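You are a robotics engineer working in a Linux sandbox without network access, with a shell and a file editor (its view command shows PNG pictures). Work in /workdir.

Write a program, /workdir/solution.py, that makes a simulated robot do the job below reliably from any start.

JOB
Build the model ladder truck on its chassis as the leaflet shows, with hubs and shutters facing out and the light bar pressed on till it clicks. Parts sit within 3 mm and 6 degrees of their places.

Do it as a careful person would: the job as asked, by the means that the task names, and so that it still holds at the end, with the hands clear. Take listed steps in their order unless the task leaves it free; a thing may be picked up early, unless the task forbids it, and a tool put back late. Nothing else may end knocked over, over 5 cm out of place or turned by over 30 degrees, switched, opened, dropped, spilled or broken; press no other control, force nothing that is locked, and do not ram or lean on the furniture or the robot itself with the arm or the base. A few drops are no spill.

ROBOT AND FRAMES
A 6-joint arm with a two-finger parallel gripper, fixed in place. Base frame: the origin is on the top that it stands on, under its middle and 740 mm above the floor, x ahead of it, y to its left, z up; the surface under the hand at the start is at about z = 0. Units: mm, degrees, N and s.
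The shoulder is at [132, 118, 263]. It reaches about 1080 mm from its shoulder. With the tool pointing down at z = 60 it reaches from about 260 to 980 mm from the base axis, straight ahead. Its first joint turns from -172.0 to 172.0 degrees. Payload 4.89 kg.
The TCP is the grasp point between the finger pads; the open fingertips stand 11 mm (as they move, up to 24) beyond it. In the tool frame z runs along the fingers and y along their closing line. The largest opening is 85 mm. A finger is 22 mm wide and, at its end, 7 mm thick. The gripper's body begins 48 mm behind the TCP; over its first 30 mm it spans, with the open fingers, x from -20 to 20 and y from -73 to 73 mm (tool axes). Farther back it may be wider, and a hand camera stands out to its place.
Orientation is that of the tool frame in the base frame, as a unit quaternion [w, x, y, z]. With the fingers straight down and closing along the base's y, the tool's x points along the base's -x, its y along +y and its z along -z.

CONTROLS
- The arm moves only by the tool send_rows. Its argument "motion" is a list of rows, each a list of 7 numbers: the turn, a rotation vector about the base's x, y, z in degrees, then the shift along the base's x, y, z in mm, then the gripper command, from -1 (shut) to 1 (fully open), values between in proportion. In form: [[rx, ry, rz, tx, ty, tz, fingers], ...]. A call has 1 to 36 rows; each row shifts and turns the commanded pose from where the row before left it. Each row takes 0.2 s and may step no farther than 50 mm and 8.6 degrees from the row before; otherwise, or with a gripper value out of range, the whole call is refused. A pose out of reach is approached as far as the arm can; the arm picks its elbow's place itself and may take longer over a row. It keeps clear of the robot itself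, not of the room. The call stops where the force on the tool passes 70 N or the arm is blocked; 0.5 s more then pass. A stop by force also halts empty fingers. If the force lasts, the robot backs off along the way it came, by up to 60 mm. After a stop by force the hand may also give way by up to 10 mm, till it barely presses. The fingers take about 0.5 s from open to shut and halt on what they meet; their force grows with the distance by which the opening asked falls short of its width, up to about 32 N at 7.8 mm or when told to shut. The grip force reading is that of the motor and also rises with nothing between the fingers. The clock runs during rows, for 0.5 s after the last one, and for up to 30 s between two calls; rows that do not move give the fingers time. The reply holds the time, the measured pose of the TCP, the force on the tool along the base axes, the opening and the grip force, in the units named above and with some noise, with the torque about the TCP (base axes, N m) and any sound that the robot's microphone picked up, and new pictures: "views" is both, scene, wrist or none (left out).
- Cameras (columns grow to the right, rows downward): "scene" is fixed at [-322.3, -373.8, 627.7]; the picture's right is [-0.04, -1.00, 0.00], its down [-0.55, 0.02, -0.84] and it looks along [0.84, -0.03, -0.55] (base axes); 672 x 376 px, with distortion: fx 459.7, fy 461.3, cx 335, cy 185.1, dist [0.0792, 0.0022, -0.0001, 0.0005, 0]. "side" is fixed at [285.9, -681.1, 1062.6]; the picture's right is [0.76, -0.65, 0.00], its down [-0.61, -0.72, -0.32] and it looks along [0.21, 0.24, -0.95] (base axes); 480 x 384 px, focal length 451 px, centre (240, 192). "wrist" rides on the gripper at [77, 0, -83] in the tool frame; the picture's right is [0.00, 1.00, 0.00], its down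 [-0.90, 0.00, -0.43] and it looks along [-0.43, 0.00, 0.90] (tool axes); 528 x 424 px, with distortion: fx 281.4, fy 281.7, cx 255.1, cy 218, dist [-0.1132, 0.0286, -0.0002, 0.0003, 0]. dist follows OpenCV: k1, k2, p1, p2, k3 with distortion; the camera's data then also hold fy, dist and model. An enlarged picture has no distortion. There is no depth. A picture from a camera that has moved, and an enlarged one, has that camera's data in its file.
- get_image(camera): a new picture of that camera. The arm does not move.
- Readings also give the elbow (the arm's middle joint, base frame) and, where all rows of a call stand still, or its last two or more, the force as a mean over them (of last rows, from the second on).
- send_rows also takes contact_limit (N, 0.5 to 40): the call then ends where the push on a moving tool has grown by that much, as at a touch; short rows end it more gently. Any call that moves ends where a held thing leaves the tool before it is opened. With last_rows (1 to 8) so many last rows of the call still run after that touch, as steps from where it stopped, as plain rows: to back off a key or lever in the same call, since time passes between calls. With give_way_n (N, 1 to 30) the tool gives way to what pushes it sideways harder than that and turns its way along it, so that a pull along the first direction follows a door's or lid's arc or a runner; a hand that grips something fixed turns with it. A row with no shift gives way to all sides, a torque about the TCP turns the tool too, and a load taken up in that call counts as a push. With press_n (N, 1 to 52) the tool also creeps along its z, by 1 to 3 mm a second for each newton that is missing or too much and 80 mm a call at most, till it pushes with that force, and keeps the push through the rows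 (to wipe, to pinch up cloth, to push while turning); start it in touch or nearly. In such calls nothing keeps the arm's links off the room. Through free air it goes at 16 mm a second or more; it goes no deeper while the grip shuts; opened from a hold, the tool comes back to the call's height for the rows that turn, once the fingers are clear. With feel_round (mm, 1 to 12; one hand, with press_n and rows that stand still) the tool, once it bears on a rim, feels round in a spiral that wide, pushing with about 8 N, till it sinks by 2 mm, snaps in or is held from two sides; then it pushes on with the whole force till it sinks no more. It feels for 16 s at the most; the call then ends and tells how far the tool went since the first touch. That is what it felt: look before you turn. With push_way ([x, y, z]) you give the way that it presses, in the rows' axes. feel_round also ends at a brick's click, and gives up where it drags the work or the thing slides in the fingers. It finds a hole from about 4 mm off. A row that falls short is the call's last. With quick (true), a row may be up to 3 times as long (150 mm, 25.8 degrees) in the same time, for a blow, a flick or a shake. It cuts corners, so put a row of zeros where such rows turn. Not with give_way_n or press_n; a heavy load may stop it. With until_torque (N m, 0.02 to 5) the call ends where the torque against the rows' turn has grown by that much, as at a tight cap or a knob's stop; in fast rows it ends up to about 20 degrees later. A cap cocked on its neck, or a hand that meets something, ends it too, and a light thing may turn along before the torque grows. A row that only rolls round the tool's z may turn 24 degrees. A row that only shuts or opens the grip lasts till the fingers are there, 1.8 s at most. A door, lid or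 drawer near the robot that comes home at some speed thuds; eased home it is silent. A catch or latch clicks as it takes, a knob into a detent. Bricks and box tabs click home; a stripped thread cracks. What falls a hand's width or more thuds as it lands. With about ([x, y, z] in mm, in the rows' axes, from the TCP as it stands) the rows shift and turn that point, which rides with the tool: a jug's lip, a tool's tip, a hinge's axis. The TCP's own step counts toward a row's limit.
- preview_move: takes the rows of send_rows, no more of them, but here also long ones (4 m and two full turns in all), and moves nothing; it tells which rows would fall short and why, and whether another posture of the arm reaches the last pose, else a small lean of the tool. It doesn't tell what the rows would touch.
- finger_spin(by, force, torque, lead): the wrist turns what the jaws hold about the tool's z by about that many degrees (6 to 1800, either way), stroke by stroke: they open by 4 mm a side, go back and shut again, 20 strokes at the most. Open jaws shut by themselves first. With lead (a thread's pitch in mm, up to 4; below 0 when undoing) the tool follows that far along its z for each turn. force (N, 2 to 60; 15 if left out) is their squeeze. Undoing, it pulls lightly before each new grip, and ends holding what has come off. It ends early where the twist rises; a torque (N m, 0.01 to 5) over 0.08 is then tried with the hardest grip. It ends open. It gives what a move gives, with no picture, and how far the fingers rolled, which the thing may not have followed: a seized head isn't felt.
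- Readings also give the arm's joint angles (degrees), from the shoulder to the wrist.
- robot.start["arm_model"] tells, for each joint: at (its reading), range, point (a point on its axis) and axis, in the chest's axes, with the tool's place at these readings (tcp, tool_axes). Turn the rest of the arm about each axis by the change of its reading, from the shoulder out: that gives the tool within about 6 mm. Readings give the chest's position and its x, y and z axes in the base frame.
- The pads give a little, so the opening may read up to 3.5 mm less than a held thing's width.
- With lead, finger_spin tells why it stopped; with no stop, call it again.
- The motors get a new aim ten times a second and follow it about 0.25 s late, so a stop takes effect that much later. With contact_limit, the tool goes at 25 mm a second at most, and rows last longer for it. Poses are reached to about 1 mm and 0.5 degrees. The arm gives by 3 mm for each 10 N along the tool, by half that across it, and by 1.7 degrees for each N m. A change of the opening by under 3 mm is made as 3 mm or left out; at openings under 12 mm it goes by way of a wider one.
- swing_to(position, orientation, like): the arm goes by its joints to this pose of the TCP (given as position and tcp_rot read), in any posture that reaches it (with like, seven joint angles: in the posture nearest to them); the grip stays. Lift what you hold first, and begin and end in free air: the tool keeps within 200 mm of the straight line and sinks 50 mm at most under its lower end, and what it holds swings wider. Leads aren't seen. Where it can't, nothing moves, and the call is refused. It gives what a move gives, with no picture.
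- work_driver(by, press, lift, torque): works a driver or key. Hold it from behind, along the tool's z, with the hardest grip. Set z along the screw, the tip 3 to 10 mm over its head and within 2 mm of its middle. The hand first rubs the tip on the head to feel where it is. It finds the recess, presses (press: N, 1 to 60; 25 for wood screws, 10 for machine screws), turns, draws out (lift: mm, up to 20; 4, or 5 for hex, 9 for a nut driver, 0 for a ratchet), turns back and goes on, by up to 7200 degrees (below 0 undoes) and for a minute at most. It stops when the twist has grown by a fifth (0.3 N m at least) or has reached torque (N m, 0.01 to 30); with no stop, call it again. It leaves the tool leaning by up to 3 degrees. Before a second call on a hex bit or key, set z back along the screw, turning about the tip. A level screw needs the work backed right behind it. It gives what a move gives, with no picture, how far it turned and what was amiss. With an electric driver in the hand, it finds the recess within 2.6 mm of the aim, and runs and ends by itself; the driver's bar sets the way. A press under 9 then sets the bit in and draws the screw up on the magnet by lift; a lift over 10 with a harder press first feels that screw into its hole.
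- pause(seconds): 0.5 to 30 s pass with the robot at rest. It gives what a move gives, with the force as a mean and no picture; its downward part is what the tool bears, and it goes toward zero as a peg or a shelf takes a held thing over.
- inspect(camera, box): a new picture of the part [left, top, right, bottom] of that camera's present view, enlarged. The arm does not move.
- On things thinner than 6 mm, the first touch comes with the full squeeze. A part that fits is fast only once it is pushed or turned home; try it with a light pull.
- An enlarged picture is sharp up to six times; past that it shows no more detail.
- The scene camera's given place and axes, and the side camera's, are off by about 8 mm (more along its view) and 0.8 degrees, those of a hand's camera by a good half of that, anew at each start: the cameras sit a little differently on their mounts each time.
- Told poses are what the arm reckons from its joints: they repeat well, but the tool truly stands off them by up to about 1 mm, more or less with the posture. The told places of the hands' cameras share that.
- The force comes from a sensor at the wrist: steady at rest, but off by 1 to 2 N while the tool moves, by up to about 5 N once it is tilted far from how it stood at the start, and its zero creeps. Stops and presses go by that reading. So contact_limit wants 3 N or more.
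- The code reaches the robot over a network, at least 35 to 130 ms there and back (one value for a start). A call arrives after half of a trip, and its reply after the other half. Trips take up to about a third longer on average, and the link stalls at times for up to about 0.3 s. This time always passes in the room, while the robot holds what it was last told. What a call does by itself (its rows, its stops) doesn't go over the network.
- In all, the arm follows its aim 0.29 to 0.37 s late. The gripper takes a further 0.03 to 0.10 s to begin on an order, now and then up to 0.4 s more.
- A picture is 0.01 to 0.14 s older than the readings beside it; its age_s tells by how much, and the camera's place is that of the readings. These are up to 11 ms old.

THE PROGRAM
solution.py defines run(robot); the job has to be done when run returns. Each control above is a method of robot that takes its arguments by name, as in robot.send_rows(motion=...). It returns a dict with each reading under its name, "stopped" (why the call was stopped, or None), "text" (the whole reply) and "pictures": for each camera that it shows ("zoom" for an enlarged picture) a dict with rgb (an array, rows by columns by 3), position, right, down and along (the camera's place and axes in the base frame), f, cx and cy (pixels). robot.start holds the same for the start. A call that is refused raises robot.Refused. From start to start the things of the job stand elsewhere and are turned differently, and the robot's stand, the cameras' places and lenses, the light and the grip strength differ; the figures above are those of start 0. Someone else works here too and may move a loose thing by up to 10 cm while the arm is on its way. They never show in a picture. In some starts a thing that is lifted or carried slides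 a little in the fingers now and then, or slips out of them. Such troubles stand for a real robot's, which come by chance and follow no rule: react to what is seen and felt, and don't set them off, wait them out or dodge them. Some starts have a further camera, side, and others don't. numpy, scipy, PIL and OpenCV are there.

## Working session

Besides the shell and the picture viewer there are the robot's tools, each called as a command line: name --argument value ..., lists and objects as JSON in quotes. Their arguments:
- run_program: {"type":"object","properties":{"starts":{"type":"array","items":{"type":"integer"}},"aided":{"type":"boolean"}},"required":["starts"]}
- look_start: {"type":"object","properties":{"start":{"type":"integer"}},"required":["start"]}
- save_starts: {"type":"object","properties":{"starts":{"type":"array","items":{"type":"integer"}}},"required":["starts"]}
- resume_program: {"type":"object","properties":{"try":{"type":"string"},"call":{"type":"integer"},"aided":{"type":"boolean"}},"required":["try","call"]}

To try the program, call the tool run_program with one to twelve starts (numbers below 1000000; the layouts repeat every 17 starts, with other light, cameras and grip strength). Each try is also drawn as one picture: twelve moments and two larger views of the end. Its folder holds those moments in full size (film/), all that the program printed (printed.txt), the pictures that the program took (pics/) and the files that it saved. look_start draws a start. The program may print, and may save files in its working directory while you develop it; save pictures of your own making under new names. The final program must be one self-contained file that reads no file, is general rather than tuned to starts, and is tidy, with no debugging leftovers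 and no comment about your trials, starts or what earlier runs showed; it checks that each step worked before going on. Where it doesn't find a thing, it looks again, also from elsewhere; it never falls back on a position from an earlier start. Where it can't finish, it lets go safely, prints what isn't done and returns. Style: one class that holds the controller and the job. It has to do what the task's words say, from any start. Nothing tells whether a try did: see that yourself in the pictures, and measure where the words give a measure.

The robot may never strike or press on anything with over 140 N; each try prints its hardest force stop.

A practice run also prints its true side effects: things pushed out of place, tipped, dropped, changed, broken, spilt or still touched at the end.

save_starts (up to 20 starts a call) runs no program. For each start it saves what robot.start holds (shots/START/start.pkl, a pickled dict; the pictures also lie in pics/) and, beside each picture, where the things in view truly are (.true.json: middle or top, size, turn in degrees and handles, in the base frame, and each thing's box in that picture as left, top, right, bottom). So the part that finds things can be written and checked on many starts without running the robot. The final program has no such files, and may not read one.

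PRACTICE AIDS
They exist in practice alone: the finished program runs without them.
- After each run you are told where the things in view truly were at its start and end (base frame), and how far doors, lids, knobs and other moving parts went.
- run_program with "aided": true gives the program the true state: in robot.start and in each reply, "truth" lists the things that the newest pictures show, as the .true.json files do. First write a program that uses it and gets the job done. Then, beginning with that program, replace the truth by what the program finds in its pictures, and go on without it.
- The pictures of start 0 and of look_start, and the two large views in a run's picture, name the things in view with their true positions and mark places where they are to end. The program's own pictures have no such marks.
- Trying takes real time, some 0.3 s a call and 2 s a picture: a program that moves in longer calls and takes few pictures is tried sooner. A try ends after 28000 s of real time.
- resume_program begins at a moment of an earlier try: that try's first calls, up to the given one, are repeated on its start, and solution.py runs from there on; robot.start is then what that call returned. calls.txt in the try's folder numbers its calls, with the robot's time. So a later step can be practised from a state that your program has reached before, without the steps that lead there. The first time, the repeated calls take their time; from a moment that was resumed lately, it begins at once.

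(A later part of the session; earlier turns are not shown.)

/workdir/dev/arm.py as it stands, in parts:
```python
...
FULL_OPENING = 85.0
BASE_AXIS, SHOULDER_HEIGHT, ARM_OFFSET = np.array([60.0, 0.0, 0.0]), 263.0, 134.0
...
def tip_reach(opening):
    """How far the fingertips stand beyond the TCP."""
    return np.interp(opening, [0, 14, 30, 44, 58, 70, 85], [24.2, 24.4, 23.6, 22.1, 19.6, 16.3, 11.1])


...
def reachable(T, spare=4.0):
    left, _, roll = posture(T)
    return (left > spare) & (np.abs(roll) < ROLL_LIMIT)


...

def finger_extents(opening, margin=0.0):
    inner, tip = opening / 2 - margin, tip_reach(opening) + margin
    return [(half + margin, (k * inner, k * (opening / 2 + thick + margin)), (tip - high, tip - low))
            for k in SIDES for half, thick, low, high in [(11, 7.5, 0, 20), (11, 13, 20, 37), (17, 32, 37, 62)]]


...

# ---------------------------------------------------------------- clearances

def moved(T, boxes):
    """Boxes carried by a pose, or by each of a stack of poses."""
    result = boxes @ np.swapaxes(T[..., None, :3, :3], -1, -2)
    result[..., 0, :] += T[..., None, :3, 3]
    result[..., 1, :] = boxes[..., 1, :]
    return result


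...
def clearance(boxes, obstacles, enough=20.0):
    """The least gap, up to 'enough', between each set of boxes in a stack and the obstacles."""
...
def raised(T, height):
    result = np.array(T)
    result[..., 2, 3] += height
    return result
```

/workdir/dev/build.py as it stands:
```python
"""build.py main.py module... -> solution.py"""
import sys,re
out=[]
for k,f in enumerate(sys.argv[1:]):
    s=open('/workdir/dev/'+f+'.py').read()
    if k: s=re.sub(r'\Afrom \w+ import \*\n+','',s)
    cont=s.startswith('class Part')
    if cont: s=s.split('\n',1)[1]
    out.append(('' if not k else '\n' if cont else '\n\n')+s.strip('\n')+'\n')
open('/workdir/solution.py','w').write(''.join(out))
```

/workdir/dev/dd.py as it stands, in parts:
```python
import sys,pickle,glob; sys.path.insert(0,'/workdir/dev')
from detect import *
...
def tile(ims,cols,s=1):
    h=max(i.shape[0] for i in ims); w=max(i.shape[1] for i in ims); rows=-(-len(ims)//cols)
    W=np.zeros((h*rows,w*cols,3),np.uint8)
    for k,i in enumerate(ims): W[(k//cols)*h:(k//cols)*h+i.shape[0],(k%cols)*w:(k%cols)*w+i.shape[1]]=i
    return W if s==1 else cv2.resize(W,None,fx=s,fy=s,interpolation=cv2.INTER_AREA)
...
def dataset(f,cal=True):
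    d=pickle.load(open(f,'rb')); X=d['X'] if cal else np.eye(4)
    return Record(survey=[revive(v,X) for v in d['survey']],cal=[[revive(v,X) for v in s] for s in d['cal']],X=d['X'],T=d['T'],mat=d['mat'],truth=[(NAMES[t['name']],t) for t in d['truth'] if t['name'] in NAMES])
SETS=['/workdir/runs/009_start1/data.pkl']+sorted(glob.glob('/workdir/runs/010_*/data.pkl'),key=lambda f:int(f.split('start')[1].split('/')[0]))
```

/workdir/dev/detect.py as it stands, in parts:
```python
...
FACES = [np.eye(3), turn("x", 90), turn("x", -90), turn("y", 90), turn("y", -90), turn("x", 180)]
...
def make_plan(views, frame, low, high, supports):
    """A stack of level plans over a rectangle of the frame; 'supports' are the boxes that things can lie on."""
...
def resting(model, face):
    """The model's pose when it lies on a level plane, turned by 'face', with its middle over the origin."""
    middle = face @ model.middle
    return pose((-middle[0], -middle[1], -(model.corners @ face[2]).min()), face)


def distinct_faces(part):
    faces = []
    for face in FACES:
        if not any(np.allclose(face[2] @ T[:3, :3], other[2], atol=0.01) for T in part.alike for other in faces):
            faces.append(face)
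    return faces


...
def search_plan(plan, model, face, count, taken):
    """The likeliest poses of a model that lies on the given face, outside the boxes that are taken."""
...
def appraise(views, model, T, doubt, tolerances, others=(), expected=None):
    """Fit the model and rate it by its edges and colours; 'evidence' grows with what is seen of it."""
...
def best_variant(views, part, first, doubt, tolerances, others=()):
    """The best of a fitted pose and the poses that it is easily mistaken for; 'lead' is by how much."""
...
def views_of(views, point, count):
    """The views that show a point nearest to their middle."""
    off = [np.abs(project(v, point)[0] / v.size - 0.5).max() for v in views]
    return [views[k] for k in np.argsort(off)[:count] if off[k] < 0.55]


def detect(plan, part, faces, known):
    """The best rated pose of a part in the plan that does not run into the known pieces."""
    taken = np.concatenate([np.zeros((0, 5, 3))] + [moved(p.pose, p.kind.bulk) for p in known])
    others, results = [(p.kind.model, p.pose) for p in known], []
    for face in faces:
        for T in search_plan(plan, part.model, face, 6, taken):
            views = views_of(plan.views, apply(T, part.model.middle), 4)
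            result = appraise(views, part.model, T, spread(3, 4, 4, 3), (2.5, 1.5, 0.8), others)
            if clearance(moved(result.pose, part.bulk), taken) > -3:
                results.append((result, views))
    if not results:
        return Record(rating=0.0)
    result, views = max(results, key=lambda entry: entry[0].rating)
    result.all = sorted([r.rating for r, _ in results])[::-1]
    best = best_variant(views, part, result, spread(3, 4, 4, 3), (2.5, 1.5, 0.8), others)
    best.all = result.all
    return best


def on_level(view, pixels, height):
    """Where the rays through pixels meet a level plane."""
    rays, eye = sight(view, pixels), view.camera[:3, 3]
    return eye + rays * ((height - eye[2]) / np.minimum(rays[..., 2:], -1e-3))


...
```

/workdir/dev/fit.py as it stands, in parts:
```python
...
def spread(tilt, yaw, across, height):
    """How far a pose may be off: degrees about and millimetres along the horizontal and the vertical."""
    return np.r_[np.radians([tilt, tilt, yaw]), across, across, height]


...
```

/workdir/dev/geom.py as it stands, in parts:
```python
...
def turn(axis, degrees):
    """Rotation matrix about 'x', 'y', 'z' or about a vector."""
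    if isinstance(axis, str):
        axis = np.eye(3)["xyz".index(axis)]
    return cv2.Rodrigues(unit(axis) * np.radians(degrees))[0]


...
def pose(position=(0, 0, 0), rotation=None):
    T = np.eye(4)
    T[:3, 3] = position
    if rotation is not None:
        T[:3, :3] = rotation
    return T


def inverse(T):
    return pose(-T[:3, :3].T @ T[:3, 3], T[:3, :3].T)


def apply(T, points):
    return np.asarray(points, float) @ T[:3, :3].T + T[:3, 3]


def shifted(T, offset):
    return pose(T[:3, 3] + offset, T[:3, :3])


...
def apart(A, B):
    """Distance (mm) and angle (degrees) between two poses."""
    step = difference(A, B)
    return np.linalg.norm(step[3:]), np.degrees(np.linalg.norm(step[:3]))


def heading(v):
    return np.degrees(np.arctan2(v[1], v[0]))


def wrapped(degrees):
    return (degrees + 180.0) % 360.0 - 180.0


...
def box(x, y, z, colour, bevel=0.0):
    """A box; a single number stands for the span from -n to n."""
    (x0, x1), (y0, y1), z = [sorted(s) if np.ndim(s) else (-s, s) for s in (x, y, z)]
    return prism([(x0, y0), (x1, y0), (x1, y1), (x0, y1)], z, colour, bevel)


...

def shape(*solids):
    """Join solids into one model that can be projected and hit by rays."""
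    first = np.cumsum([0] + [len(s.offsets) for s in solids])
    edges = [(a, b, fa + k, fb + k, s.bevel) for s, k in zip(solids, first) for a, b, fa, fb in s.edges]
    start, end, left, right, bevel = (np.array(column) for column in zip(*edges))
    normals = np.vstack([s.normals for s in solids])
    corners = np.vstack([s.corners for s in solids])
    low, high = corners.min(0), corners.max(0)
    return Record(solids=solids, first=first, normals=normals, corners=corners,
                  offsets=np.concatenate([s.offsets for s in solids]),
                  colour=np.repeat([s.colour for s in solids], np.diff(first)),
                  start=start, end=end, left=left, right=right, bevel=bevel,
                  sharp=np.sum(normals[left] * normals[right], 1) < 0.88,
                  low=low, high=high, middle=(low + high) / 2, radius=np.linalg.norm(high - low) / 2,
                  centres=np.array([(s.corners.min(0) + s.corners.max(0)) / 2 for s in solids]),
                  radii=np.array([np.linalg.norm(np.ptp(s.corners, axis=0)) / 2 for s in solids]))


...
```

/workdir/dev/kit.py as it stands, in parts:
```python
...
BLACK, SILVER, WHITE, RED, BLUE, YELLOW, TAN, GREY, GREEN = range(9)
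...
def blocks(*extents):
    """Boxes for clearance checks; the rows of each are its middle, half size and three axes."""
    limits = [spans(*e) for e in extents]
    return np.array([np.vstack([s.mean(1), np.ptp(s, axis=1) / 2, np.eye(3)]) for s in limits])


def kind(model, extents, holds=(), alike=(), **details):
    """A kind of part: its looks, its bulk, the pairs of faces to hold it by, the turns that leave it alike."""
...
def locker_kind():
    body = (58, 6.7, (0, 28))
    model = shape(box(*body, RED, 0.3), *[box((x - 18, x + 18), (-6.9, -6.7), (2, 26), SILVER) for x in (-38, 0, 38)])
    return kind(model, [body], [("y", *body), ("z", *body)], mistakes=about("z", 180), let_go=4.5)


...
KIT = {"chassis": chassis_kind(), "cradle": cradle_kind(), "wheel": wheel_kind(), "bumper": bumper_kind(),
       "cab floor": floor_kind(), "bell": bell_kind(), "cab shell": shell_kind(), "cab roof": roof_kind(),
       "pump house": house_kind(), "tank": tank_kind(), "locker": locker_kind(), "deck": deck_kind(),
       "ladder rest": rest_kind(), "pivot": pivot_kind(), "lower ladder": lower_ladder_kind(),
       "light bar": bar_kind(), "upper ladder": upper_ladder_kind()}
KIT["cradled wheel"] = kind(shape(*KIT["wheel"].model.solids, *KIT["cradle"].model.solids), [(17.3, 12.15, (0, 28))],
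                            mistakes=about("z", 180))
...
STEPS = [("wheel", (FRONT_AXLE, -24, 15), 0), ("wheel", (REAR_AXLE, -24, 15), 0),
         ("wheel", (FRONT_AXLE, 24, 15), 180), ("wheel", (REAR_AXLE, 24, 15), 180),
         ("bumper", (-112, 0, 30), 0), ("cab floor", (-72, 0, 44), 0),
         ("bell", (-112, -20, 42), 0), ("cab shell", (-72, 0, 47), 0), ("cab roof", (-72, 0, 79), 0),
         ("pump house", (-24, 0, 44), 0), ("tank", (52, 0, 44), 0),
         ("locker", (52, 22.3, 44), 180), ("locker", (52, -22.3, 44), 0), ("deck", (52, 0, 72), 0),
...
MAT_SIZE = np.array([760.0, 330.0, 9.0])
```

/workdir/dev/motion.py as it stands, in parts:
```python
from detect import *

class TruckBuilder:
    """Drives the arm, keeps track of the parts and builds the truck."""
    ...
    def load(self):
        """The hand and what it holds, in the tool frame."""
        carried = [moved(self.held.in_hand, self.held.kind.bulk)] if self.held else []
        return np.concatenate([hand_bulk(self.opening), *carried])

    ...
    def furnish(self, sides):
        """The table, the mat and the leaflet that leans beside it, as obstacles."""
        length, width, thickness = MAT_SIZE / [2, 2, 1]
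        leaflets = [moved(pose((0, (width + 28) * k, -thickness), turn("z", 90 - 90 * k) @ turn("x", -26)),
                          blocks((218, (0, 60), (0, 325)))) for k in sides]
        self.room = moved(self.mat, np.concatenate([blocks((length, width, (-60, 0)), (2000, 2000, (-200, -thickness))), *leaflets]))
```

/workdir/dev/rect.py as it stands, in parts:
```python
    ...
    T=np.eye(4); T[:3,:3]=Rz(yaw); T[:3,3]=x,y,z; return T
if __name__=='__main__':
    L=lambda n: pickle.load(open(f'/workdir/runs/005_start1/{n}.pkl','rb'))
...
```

```bash
cd /workdir; du -sh runs/010_start0/pics; df -h /workdir | tail -1; python - <<'E'
s=open('dev/detect.py').read()
a=s.index('def detect('); b=s.index('def on_level')
s=s[:a]+'''def detect(plan, part, faces, known, barred, count):
    """Rated poses of a part in the plan, the best first, that keep out of the known pieces and barred boxes."""
    taken = np.concatenate([barred, *[moved(p.pose, p.kind.bulk) for p in known]])
    others, results = [(p.kind.model, p.pose) for p in known], []
    doubt, tolerances = spread(4, 4, 4, 3), (2.5, 1.5, 0.8)
    for face in faces:
        for T in search_plan(plan, part.model, face, count, taken):
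            views = views_of(plan.views, apply(T, part.model.middle), 4)
            result = appraise(views, part.model, T, doubt, tolerances, others)
            if result.support > 0.5:
                result = best_variant(views, part, result, doubt, tolerances, others)
            if clearance(moved(result.pose, part.bulk), taken) > -3:
                results.append(result)
    return sorted(results, key=lambda r: -r.rating)


'''+s[b:]
open('dev/detect.py','w').write(s)
s=open('dev/geom.py').read()
s=s.replace('''def shape(*solids):''','''def placed(body, T):
    """A solid carried to another frame."""
    normals = body.normals @ T[:3, :3].T
    return Record(normals=normals, offsets=body.offsets + normals @ T[:3, 3], corners=apply(T, body.corners),
                  edges=[(apply(T, a), apply(T, b), left, right) for a, b, left, right in body.edges],
                  colour=body.colour, bevel=body.bevel)


def shape(*solids):''')
open('dev/geom.py','w').write(s)
s=open('dev/arm.py').read()
a=s.index('def finger_extents'); b=s.index('# ---------------------------------------------------------------- clearances')
s=s[:a]+'''def finger_extents(narrow, wide, margin=0.0):
    """The room that the fingers take between two openings."""
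    inner, tip = narrow / 2 - margin, tip_reach(narrow) + margin
    return [(half + margin, (k * inner, k * (wide / 2 + thick + margin)), (tip - high, tip - low))
            for k in SIDES for half, thick, low, high in [(11, 7.5, 0, 20), (11, 13, 20, 37), (17, 32, 37, 62)]]


def hand_bulk(narrow, wide):
    """The fingers, gripper body, camera and wrist, in the tool frame."""
    return blocks(*finger_extents(narrow, wide), (20, 73, (-78, tip_reach(narrow) - 60)), (38, 45, (-150, -70)),
                  ((30, 100), 18, (-115, -76)), ((-58, -30), 20, (-105, -60)), (55, 55, (-300, -150)))


def finger_shape(opening):
    return shape(*[box(*e, BLACK) for e in finger_extents(opening, opening, 0.8)])


'''+s[b:]
open('dev/arm.py','w').write(s)
s=open('dev/motion.py').read().replace("hand_bulk(self.opening)","hand_bulk(self.opening, self.opening)").replace("from detect import","from grasp import"); open('dev/motion.py','w').write(s)
s=open('dev/kit.py').read().replace("let_go=4.5","let_go=4.0"); open('dev/kit.py','w').write(s)
s=open('dev/dd.py').read().replace("from detect import","from grasp import"); open('dev/dd.py','w').write(s)
E
cat > dev/grasp.py <<'E'
from detect import *


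# ---------------------------------------------------------------- choosing grips

PAD_WIDTH, PAD_LENGTH = 22.0, 37.0
STEEPEST_LEAN, REGRIP_COST = 52.0, 3.0
FINGER_PLAY = (7.0, 4.5, 2.5)


def grips_on(hold, middle):
    """Tool poses that pinch a pair of faces, each with a cost for small contact and a long lever."""
    closing, u, v = np.roll(np.eye(3), -hold.axis, 0)
    centre = hold.patch.mean(1)
    half = np.abs([u, v]) @ np.ptp(hold.patch, axis=1) / 2
    a, b = np.meshgrid(*[np.linspace(-h, h, int(4 * h) + 1)[1::2] for h in half])
    points = a.reshape(-1, 1) * u + b.reshape(-1, 1) * v
    reach = tip_reach(np.ptp(hold.patch[hold.axis]))
    offsets = [k * s for s in (0, 3, 6, 12, 20, 30, 40, 50, 60) for k in SIDES][1:]
    for angle, offset in itertools.product(np.radians(np.arange(0, 360, 10)), offsets):
        along = np.cos(angle) * u + np.sin(angle) * v
        aside = np.cross(closing, along)
        strip = points[np.abs(points @ aside - offset) < PAD_WIDTH / 2]
        if not len(strip):
            continue
        deep = strip @ along
        for depth in (3.5, 4.8, 6.2, 8, 10.5, 13, 16, 20, 25):
            tip = deep.min() - 0.5 + depth
            touched = strip[(deep < tip) & (deep > tip - PAD_LENGTH)]
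            if len(touched) < min(60, 0.7 * len(points)) or tip > deep.max() + 5:
                continue
            lever = np.linalg.norm((centre + touched.mean(0) - middle) * [1, 1, 0.4])
            cost = 130 / len(touched) + lever / 14 + abs(touched.mean(0) @ aside - offset) / 10
            for k in SIDES:
                yield pose(centre + offset * aside + (tip - reach) * along, np.c_[k * aside, k * closing, along]), cost


def grips_of(part):
    """All the ways to hold a kind of part in which the hand meets it only with its pads."""
    if not hasattr(part, "grips"):
        columns = []
        for hold in part.holds:
            poses, cost = (np.array(c) for c in zip(*grips_on(hold, part.model.middle)))
            width = np.ptp(hold.patch[hold.axis])
            free = clearance(moved(poses, hand_bulk(width + 0.8, width + 0.8)), part.bulk, 1.0) > 0.3
            columns.append((poses[free], cost[free], np.full(free.sum(), width)))
        poses, cost, width = (np.concatenate(c) for c in zip(*columns))
        part.grips = Record(pose=poses, cost=cost, width=width)
    return part.grips


def hand_costs(tools, widths, ground, things, plays, least):
    """Cost of standing the hand at each pose (inf where it does not fit) and the opening to use there."""
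    lean = np.degrees(np.arccos(np.clip(-tools[:, 2, 2], -1, 1)))
    cost, opening = np.full(len(tools), np.inf), widths.copy()
    usable = np.flatnonzero(lean < STEEPEST_LEAN)
    usable = usable[reachable(tools[usable]) & reachable(raised(tools[usable], 55.0))]
    for width in np.unique(widths[usable]):
        index = usable[widths[usable] == width]
        index = index[clearance(moved(tools[index], hand_bulk(width, width + 2 * plays[0])), ground, 1.0) > 0.7]
        for rank, play in enumerate(plays):
            wide = min(width + 2 * play, FULL_OPENING)
            gap = clearance(moved(tools[index], hand_bulk(width, wide)), things, 8.0)
            crowding = np.where(gap > least, 2 / (np.maximum(gap, 0) + 0.6) + 0.5 * rank, np.inf)
            better = crowding < cost[index]
            cost[index[better]], opening[index[better]] = crowding[better], wide
            index = index[gap < 8.0]
    return cost + (lean / 22) ** 2, opening


def stand_costs(grips, wanted, places, *surroundings):
    """hand_costs for the wanted grips with the part at each of several places; shape (places, grips)."""
    cost, opening = np.full((2, len(places), len(grips.pose)), np.inf)
    index = np.flatnonzero(wanted)
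    tools = (np.array(places)[:, None] @ grips.pose[index]).reshape(-1, 4, 4)
    found = hand_costs(tools, np.tile(grips.width[index], len(places)), *surroundings)
    cost[:, index], opening[:, index] = (f.reshape(len(places), -1) for f in found)
    return cost, opening


def spare_places(part, face, mat, things, near, yaws):
    """For each yaw, a roomy place on the mat where the part could lie on the given face."""
    x, y = np.mgrid[-340:341:20, -120:121:20].reshape(2, -1)
    spots = np.array([mat @ pose((a, b, 0)) for a, b in zip(x, y)])
    spots = spots[np.abs(np.linalg.norm(spots[:, :3, 3] - BASE_AXIS, axis=1) - 580) < 260]
    detour = np.linalg.norm(spots[:, :3, 3] - near, axis=1)
    places = []
    for yaw in yaws:
        options = spots @ pose(rotation=turn("z", yaw)) @ resting(part.model, face)
        corners = apply(inverse(mat), moved(options, part.bulk[:1])[:, 0, 0])
        outline = np.abs((options[0] @ inverse(spots[0]) @ np.eye(4))[:3, :3])
        extent = np.abs(part.model.corners @ (inverse(mat) @ options[0])[:3, :3].T).max(0)
        on_mat = np.all(np.abs(corners[:, :2]) + extent[:2] < MAT_SIZE[:2] / 2 - 12, 1)
        gap = clearance(moved(options, part.bulk), things, 32.0)
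        score = np.where(on_mat & (gap > 6), gap - detour / 40, -np.inf)
        if np.isfinite(score.max()):
            places.append(options[score.argmax()])
    return places


def askew(tools, widths, angle):
    """Tool poses turned about the vertical through their fingertips."""
    tips = tools[:, :3, 3] + tools[:, :3, 2] * tip_reach(widths)[:, None]
    result = pose(rotation=turn("z", angle)) @ tools
    result[:, :3, 3] += tips - tips @ turn("z", angle).T
    return result


def askew_costs(part, T, grips, wanted, ground, things):
    """For a part out of square reach: the cost and tool pose of taking it askew, so that it turns in the jaws."""
    cost, tools = np.full(len(grips.pose), np.inf), np.zeros((len(grips.pose), 4, 4))
    index = np.flatnonzero(wanted)
    square, widths = T @ grips.pose[index], grips.width[index]
    for angle in [k * a for a in range(8, 72, 8) for k in SIDES]:
        turned = askew(square, widths, angle)
        price = hand_costs(turned, widths, ground, things, [FULL_OPENING], 2.0)[0] + abs(angle) / 8
        fits = np.flatnonzero(price < cost[index])
        fits = fits[clearance(moved(turned[fits], hand_bulk(FULL_OPENING, FULL_OPENING)), moved(T, part.bulk), 4.0) > 3]
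        for share in (0.33, 0.67, 1.0):
            swung = askew(square[fits], widths[fits], share * angle) @ np.linalg.inv(grips.pose[index[fits]])
            price[fits] += np.clip(1 - clearance(moved(swung, part.bulk), things, 2.0), 0, None) / 3
        fits = fits[price[fits] < cost[index[fits]]]
        cost[index[fits]], tools[index[fits]] = price[fits], turned[fits]
    return cost, tools


def plan_move(part, T, seat, mat, ground, things):
    """How to take a part lying at T, and where to: to its seat or, for a new grip, to a spare place."""
    grips = grips_of(part)
    everything = np.ones(len(grips.pose), bool)
    seats = [shifted(seat @ A, [0, 0, part.let_go]) for A in part.alike]
    at_seat = stand_costs(grips, everything, seats, ground, things, [3.5], 0.4)[0]
    direct = grips.cost + at_seat.min(0)
    lying = np.array([T @ A for A in part.alike])
    at_start, opening = stand_costs(grips, everything, lying, ground, things, FINGER_PLAY, 1.2)
    start = at_start.argmin(0), np.arange(len(grips.pose))
    taking, opening, tools = at_start[start], opening[start], lying[start[0]] @ grips.pose
    total, onward, places = taking + direct, direct, []
    target = [None] * len(total)
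    for faces in (FACES[:1], distinct_faces(part)):
        if total.min() < direct.min() + REGRIP_COST + 2:
            break
        if places and np.isfinite(total.min()):
            break
        places = [P for face in faces for P in spare_places(part, face, mat, things, T[:3, 3], range(0, 360, 30))]
        if not places:
            continue
        upright = np.array([np.ptp(part.model.corners @ P[:3, :3].T @ turn("z", heading(P[:3, 1])), axis=0) for P in places])
        at_spare = stand_costs(grips, everything, places, ground, things, FINGER_PLAY[:1], 2.0)[0]
        at_spare = at_spare + (upright[:, 2:] / upright[:, :2].min(1, keepdims=True)) / 8
        for _ in range(3):
            via = at_spare + np.min(at_spare + onward, axis=1, keepdims=True)
            again = 0.5 * grips.cost + via.min(0) + REGRIP_COST
            onward = np.minimum(onward, again)
        if not np.isfinite(taking + again).any():
            taking, tools = askew_costs(part, T, grips, np.isfinite(again), ground, things)
            opening = np.full(len(taking), FULL_OPENING)
        for k in np.flatnonzero(taking + again < total):
            total[k], target[k] = taking[k] + again[k], places[via[:, k].argmin()]
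    k = total.argmin()
    if not np.isfinite(total[k]):
        return None
    return Record(tool=tools[k], grip=grips.pose[k], width=grips.width[k], opening=opening[k], spare=target[k],
                  cost=total[k], start=lying[start[0][k]])
E
python - <<'E'
s=open('/workdir/dev/grasp.py').read()
s=s.replace("        outline = np.abs((options[0] @ inverse(spots[0]) @ np.eye(4))[:3, :3])\n","")
s=s.replace('''        corners = apply(inverse(mat), moved(options, part.bulk[:1])[:, 0, 0])
        extent = np.abs(part.model.corners @ (inverse(mat) @ options[0])[:3, :3].T).max(0)
        on_mat = np.all(np.abs(corners[:, :2]) + extent[:2] < MAT_SIZE[:2] / 2 - 12, 1)
''','''        extent = np.ptp(part.model.corners @ (inverse(mat) @ options[0])[:2, :3].T, axis=0) / 2
        on_mat = np.all(np.abs(apply(inverse(mat), spots[:, :3, 3])[:, :2]) + extent < MAT_SIZE[:2] / 2 - 12, 1)
''')
s=s.replace('''        upright = np.array([np.ptp(part.model.corners @ P[:3, :3].T @ turn("z", heading(P[:3, 1])), axis=0) for P in places])
''','''        size = part.model.high - part.model.low
        slender = [size[k] / np.delete(size, k).min() for k in np.abs(np.array(places)[:, 2, :3]).argmax(1)]
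''').replace("at_spare = at_spare + (upright[:, 2:] / upright[:, :2].min(1, keepdims=True)) / 8","at_spare += np.array(slender)[:, None] / 8")
open('/workdir/dev/grasp.py','w').write(s)
E
cat > dev/layouts.py <<'E'
"""detect everything in the saved surveys -> dev/layouts.pkl"""
import sys,time; sys.path.insert(0,'/workdir/dev')
from dd import *
ORDER=['chassis','deck','cab roof','pump house','tank','locker','locker','cab shell','cab floor','lower ladder','upper ladder','pivot']+['cradled wheel']*4+['bumper','light bar','bell','ladder rest']
def one(f):
    d=dataset(f); t0=time.time()
    mat=d.T@pose((0,-82,0)); mat=pose(mat[:3,3],turn('z',heading(mat[:3,0])))
    plan=make_plan(d.survey,mat,(-450,-220),(450,250),moved(mat,blocks((380,165,(-9,0)))))
    barred=moved(mat,blocks((215,(200,400),(-20,100))))
    known=[]; later=[]; out=''
    for n in ORDER:
        r=detect(plan,KIT[n],FACES[:1],known,barred,4)
        if r and r[0].rating>(.58 if 'wheel' not in n else .5): known.append(Record(name=n,kind=KIT[n],pose=r[0].pose))
        else: later.append(n)
    for n in later:
        r=detect(plan,KIT[n],distinct_faces(KIT[n]),known,barred,8); out+=f' later {n} '+str(np.array([x.rating for x in r[:4]]))
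        known.append(Record(name=n,kind=KIT[n],pose=r[0].pose))
    for p in known:
        n,k,T=p.name,p.kind,p.pose; tr=[t for m,t in d.truth if m==n.replace('cradled ','')]
        if tr:
            t=min(tr,key=lambda t:np.linalg.norm(apply(T,k.model.middle)[:2]-t['centre'][:2])); e=np.linalg.norm(apply(T,k.model.middle)[:2]-t['centre'][:2])
            a=abs(wrapped(heading(T[:3,0])-t['yaw'])); a=min(a,180-a) if len(k.alike)>1 or 'wheel' in n else a
            if e>3 or a>4: out+=' %s!%.0fmm,%.0fdeg'%(n,e,a)
        tilt=np.degrees(np.arccos(T[2,2]))
        if tilt<6.5: p.pose=pose((*T[:2,3],mat[2,3]),turn('z',heading(T[:3,0])))
    print(f.split('/')[-2],'%.0fs'%(time.time()-t0),out,flush=True)
    return f.split('start')[1][:-9],mat,d.T,[(p.name,p.pose) for p in known]
if __name__=='__main__':
    from multiprocessing import Pool
    pickle.dump(Pool(2).map(one,SETS),open('/workdir/dev/layouts.pkl','wb'))
E
OMP_NUM_THREADS=1 python dev/layouts.py
cat > dev/t_plan.py <<'E'
import sys,time; sys.path.insert(0,'/workdir/dev')
from dd import *
from motion import TruckBuilder
def one(L):
    name,mat,C,things=L; o=Record(mat=mat); TruckBuilder.furnish(o,[1]); P=[]; lines=[]
    for n,T in things:
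        if n=='cradled wheel': P+=[Record(name='wheel',kind=KIT['wheel'],pose=T,on=0),Record(name='cradle',kind=KIT['cradle'],pose=T,on=0)]
        else: P.append(Record(name=n,kind=KIT[n],pose=T,on=0))
    for n,at,yaw in STEPS:
        p=[q for q in P if q.name==n and not q.on][0]; seat=C@pose(at,turn('z',yaw)); txt=''
        for hop in range(4):
            th=np.concatenate([o.room[2:]]+[moved(q.pose,q.kind.bulk) for q in P if q is not p]); t0=time.time()
            m=plan_move(p.kind,p.pose,seat,mat,o.room[:2],th)
            if m is None: txt+=' NONE'; break
            tip=m.grip[:3,3]+m.grip[:3,2]*tip_reach(m.width); lean=np.degrees(np.arccos(-m.tool[2,2].clip(-1,1))); sk=apart(m.tool,m.start@m.grip)[1]
            txt+=' [w%.0f+%.0f tip %s lean %.0f%s c%.1f %.1fs]'%(m.width,m.opening-m.width,np.round(tip,1),lean,' skew %.0f'%sk if sk>1 else '',m.cost,time.time()-t0)
            if m.spare is None: break
            p.pose=m.spare
        p.pose=seat; p.on=1
        if name=='1' or hop or m is None or lean>5: lines.append(f'{name} {n}{txt}')
    return lines
from multiprocessing import Pool
for l in Pool(2).map(one,pickle.load(open('/workdir/dev/layouts.pkl','rb'))): print('\n'.join(l))
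E
OMP_NUM_THREADS=1 timeout 500 python dev/t_plan.py
```

```text
11M	runs/010_start0/pics
/dev/vda        252G  2.3G   79G   3% /
010_start2 24s 
009_start1 25s  later ladder rest [0.54 0.28 0.17 0.16]
010_start3 24s 
010_start0 23s 
010_start4 24s 
010_start6 29s  later bumper [0.54 0.54 0.54 0.53]
010_start5 23s 
010_start7 23s 
010_start8 24s 
010_start10 25s 
010_start9 24s 
010_start11 24s 
010_start12 26s  later ladder rest [0.76 0.76 0.49 0.49] ladder rest!1mm,72deg
1 wheel [w28+14 tip [ 0.  -6.   8.5] lean 0 c3.3 0.5s]
1 wheel [w28+14 tip [ 0.  -6.   8.5] lean 0 c3.3 0.4s]
1 wheel [w28+14 tip [ 0.  -6.   8.5] lean 0 c3.3 0.4s]
1 wheel [w28+14 tip [ 0.  -6.   8.5] lean 0 c3.3 0.4s]
1 bumper [w58+9 tip [2.5 0.  1.5] lean 0 c2.6 0.4s]
1 cab floor [w51+14 tip [0.  0.  4.3] lean 0 c2.0 0.4s]
1 bell [w11+14 tip [0.  0.  7.8] lean 0 c3.1 0.1s]
1 cab shell [w58+14 tip [ 0.  0. 13.] lean 0 c0.9 0.5s]
1 cab roof [w60+14 tip [ 0.  -0.   7.2] lean 0 c2.5 0.3s]
1 pump house [w58+14 tip [ 0.  0. 16.] lean 0 c1.0 0.9s]
1 tank [w30+14 tip [ 0.7  0.  10.2] lean 10 c1.4 0.6s]
1 locker [w13+14 tip [-0.   0.  24.5] lean 0 c4.4 0.5s]
1 locker [w13+14 tip [-20.    0.   24.5] lean 0 c5.5 0.1s]
1 deck [w58+14 tip [0.  0.  2.8] lean 0 c1.8 0.2s]
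1 ladder rest [w36+14 tip [0. 0. 7.] lean 0 c1.1 0.5s]
1 pivot [w36+14 tip [ 0.   0.  10.2] lean 0 c0.9 0.5s]
1 lower ladder [w27+14 tip [0.  0.  1.3] lean 0 c1.3 0.5s]
1 light bar [w48+14 tip [0. 0. 5.] lean 0 c1.9 0.4s]
1 upper ladder [w20+14 tip [-0.   0.   9.4] lean 0 c2.3 0.6s]
0 deck [w58+14 tip [20.3  0.   4.7] lean 10 c4.4 0.0s]
2 tank [w30+55 tip [27.8  0.  22.1] lean 30 skew 48 c16.9 1.6s] [w30+14 tip [0. 0. 8.] lean 0 c0.8 0.3s]
2 locker [w13+14 tip [-6.  0.  3.] lean 0 c8.7 1.4s] [w13+14 tip [-0.   0.  24.5] lean 0 c4.4 0.1s]
3 cab floor [w53+14 tip [ 0.  -3.   4.3] lean 10 c2.4 0.0s]
3 tank [w30+14 tip [-0.7  0.  10.2] lean 10 c1.4 0.1s]
3 locker [w13+72 tip [-4.9  0.  11.6] lean 30 skew 48 c18.4 1.1s] [w13+14 tip [-0.   0.  24.5] lean 0 c4.4 0.1s]
3 deck [w58+9 tip [24.7  0.   7.2] lean 30 c11.1 0.5s]
4 locker [w13+14 tip [1.5 0.  5.3] lean 10 c9.0 0.9s] [w13+14 tip [-0.   0.  24.5] lean 0 c4.4 0.1s]
4 deck [w58+14 tip [3.  0.  4.7] lean 10 c2.8 0.1s]
5 tank [w30+14 tip [ 4.9  0.  11.6] lean 24 c4.1 0.1s]
5 locker [w13+14 tip [-6.  0.  3.] lean 0 c8.7 1.0s] [w13+14 tip [-0.   0.  24.5] lean 0 c4.4 0.1s]
5 locker [w13+14 tip [1.5 0.  5.3] lean 10 c9.0 1.1s] [w13+14 tip [-0.   0.  24.5] lean 0 c4.4 0.1s]
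5 deck [w58+14 tip [13.   0.   5.1] lean 20 c5.9 0.0s]
6 bumper [w18+67 tip [  0.  -11.9   0.4] lean 41 skew 8 c28.5 3.4s] [w18+14 tip [ 0.  -5.6  8.7] lean 50 c14.8 0.5s] [w58+14 tip [2.5 0.  1.5] lean 0 c1.7 0.1s]
6 cab roof [w58+14 tip [0.  0.  7.2] lean 9 c2.7 0.1s]
6 tank [w30+55 tip [-21.8   0.   11.7] lean 30 skew 56 c16.9 1.1s] [w30+14 tip [0. 0. 8.] lean 0 c0.8 0.2s]
6 locker [w13+14 tip [-40.3   0.    7.7] lean 20 c11.8 1.0s] [w13+14 tip [-0.   0.  24.5] lean 0 c4.4 0.1s]
6 deck [w58+14 tip [3.  0.  4.7] lean 10 c2.8 0.0s]
6 pivot [w36+14 tip [-1.2  0.  12.1] lean 10 c1.4 0.1s]
7 tank [w30+14 tip [-6.6  0.  19.4] lean 30 c6.2 1.0s]
7 locker [w13+72 tip [-25.8   0.   20. ] lean 50 skew 64 c28.4 1.1s] [w13+14 tip [-0.   0.  24.5] lean 0 c4.4 0.1s]
7 locker [w13+14 tip [-18.8   0.    5.2] lean 10 c9.7 1.0s] [w13+14 tip [-0.   0.  24.5] lean 0 c4.4 0.1s]
7 deck [w58+27 tip [32.1  0.   5. ] lean 20 skew 32 c13.2 0.6s] [w58+14 tip [0.  0.  2.8] lean 0 c1.8 0.1s]
8 pump house [w58+14 tip [-0.9  0.  15.4] lean 26 c3.3 0.3s]
9 tank [w30+14 tip [ 0.7  0.  10.2] lean 10 c1.4 0.2s]
9 locker [w13+14 tip [-3.  0. 15.] lean 0 c8.8 1.0s] [w13+14 tip [-0.   0.  24.5] lean 0 c4.4 0.1s]
9 deck [w58+14 tip [3.  0.  4.7] lean 10 c2.8 0.1s]
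10 tank [w30+14 tip [-2.5  0.  17.1] lean 10 c1.7 0.1s]
10 locker [w13+14 tip [-18.8   0.    5.2] lean 10 c9.7 1.0s] [w13+14 tip [-0.   0.  24.5] lean 0 c4.4 0.1s]
10 locker [w13+14 tip [-10.6   0.    5.2] lean 10 c9.4 1.0s] [w13+14 tip [-0.   0.  24.5] lean 0 c4.4 0.1s]
10 deck [w58+14 tip [-42.8   0.    5.1] lean 20 c8.1 0.4s]
11 cab floor [w53+14 tip [ 0.  -0.   4.3] lean 11 c2.4 0.0s]
11 tank [w30+55 tip [26.3  0.  19.5] lean 30 skew 48 c16.2 1.1s] [w30+14 tip [0. 0. 8.] lean 0 c0.8 0.2s]
11 locker [w13+14 tip [-18.8   0.    5.2] lean 10 c9.7 1.0s] [w13+14 tip [-0.   0.  24.5] lean 0 c4.4 0.1s]
11 locker [w13+72 tip [ 4.5  0.  19.3] lean 20 skew 16 c12.6 1.5s] [w13+14 tip [-0.   0.  24.5] lean 0 c4.4 0.1s]
11 deck [w58+27 tip [6.7 0.  7.8] lean 40 skew 24 c16.8 0.5s] [w58+14 tip [0.  0.  2.8] lean 0 c1.8 0.1s]
12 bell [w11+14 tip [0.3 0.  8.6] lean 10 c3.8 0.1s]
12 tank [w30+14 tip [-0.7  0.  10.2] lean 10 c1.4 0.2s]
12 locker [w13+72 tip [-21.8   0.   11.7] lean 30 skew 64 c21.3 1.1s] [w13+14 tip [-0.   0.  24.5] lean 0 c4.4 0.1s]
12 deck [w58+14 tip [3.  0.  4.7] lean 10 c2.8 0.0s]
12 ladder rest [w36+49 tip [1.5 0.  7.5] lean 1 skew 8 c16.4 3.3s] [w36+14 tip [-3.1  0.  12.6] lean 50 c10.9 0.8s]
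```

```bash
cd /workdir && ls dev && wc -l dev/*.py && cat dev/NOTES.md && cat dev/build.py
```

```text
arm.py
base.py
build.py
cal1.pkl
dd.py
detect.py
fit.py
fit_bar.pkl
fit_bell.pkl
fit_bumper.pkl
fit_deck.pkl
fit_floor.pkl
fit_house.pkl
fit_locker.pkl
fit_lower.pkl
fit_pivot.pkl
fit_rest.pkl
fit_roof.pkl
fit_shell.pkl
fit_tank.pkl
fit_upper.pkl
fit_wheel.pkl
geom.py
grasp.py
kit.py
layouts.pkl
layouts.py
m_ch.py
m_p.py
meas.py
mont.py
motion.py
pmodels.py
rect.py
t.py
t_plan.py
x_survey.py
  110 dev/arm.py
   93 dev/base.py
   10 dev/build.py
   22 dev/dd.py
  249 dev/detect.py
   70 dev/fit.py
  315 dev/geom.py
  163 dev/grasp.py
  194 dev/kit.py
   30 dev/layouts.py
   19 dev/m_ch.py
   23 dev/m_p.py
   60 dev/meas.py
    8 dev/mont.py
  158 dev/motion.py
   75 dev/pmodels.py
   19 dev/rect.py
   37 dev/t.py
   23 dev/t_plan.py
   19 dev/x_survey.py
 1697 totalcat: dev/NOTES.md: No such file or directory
```

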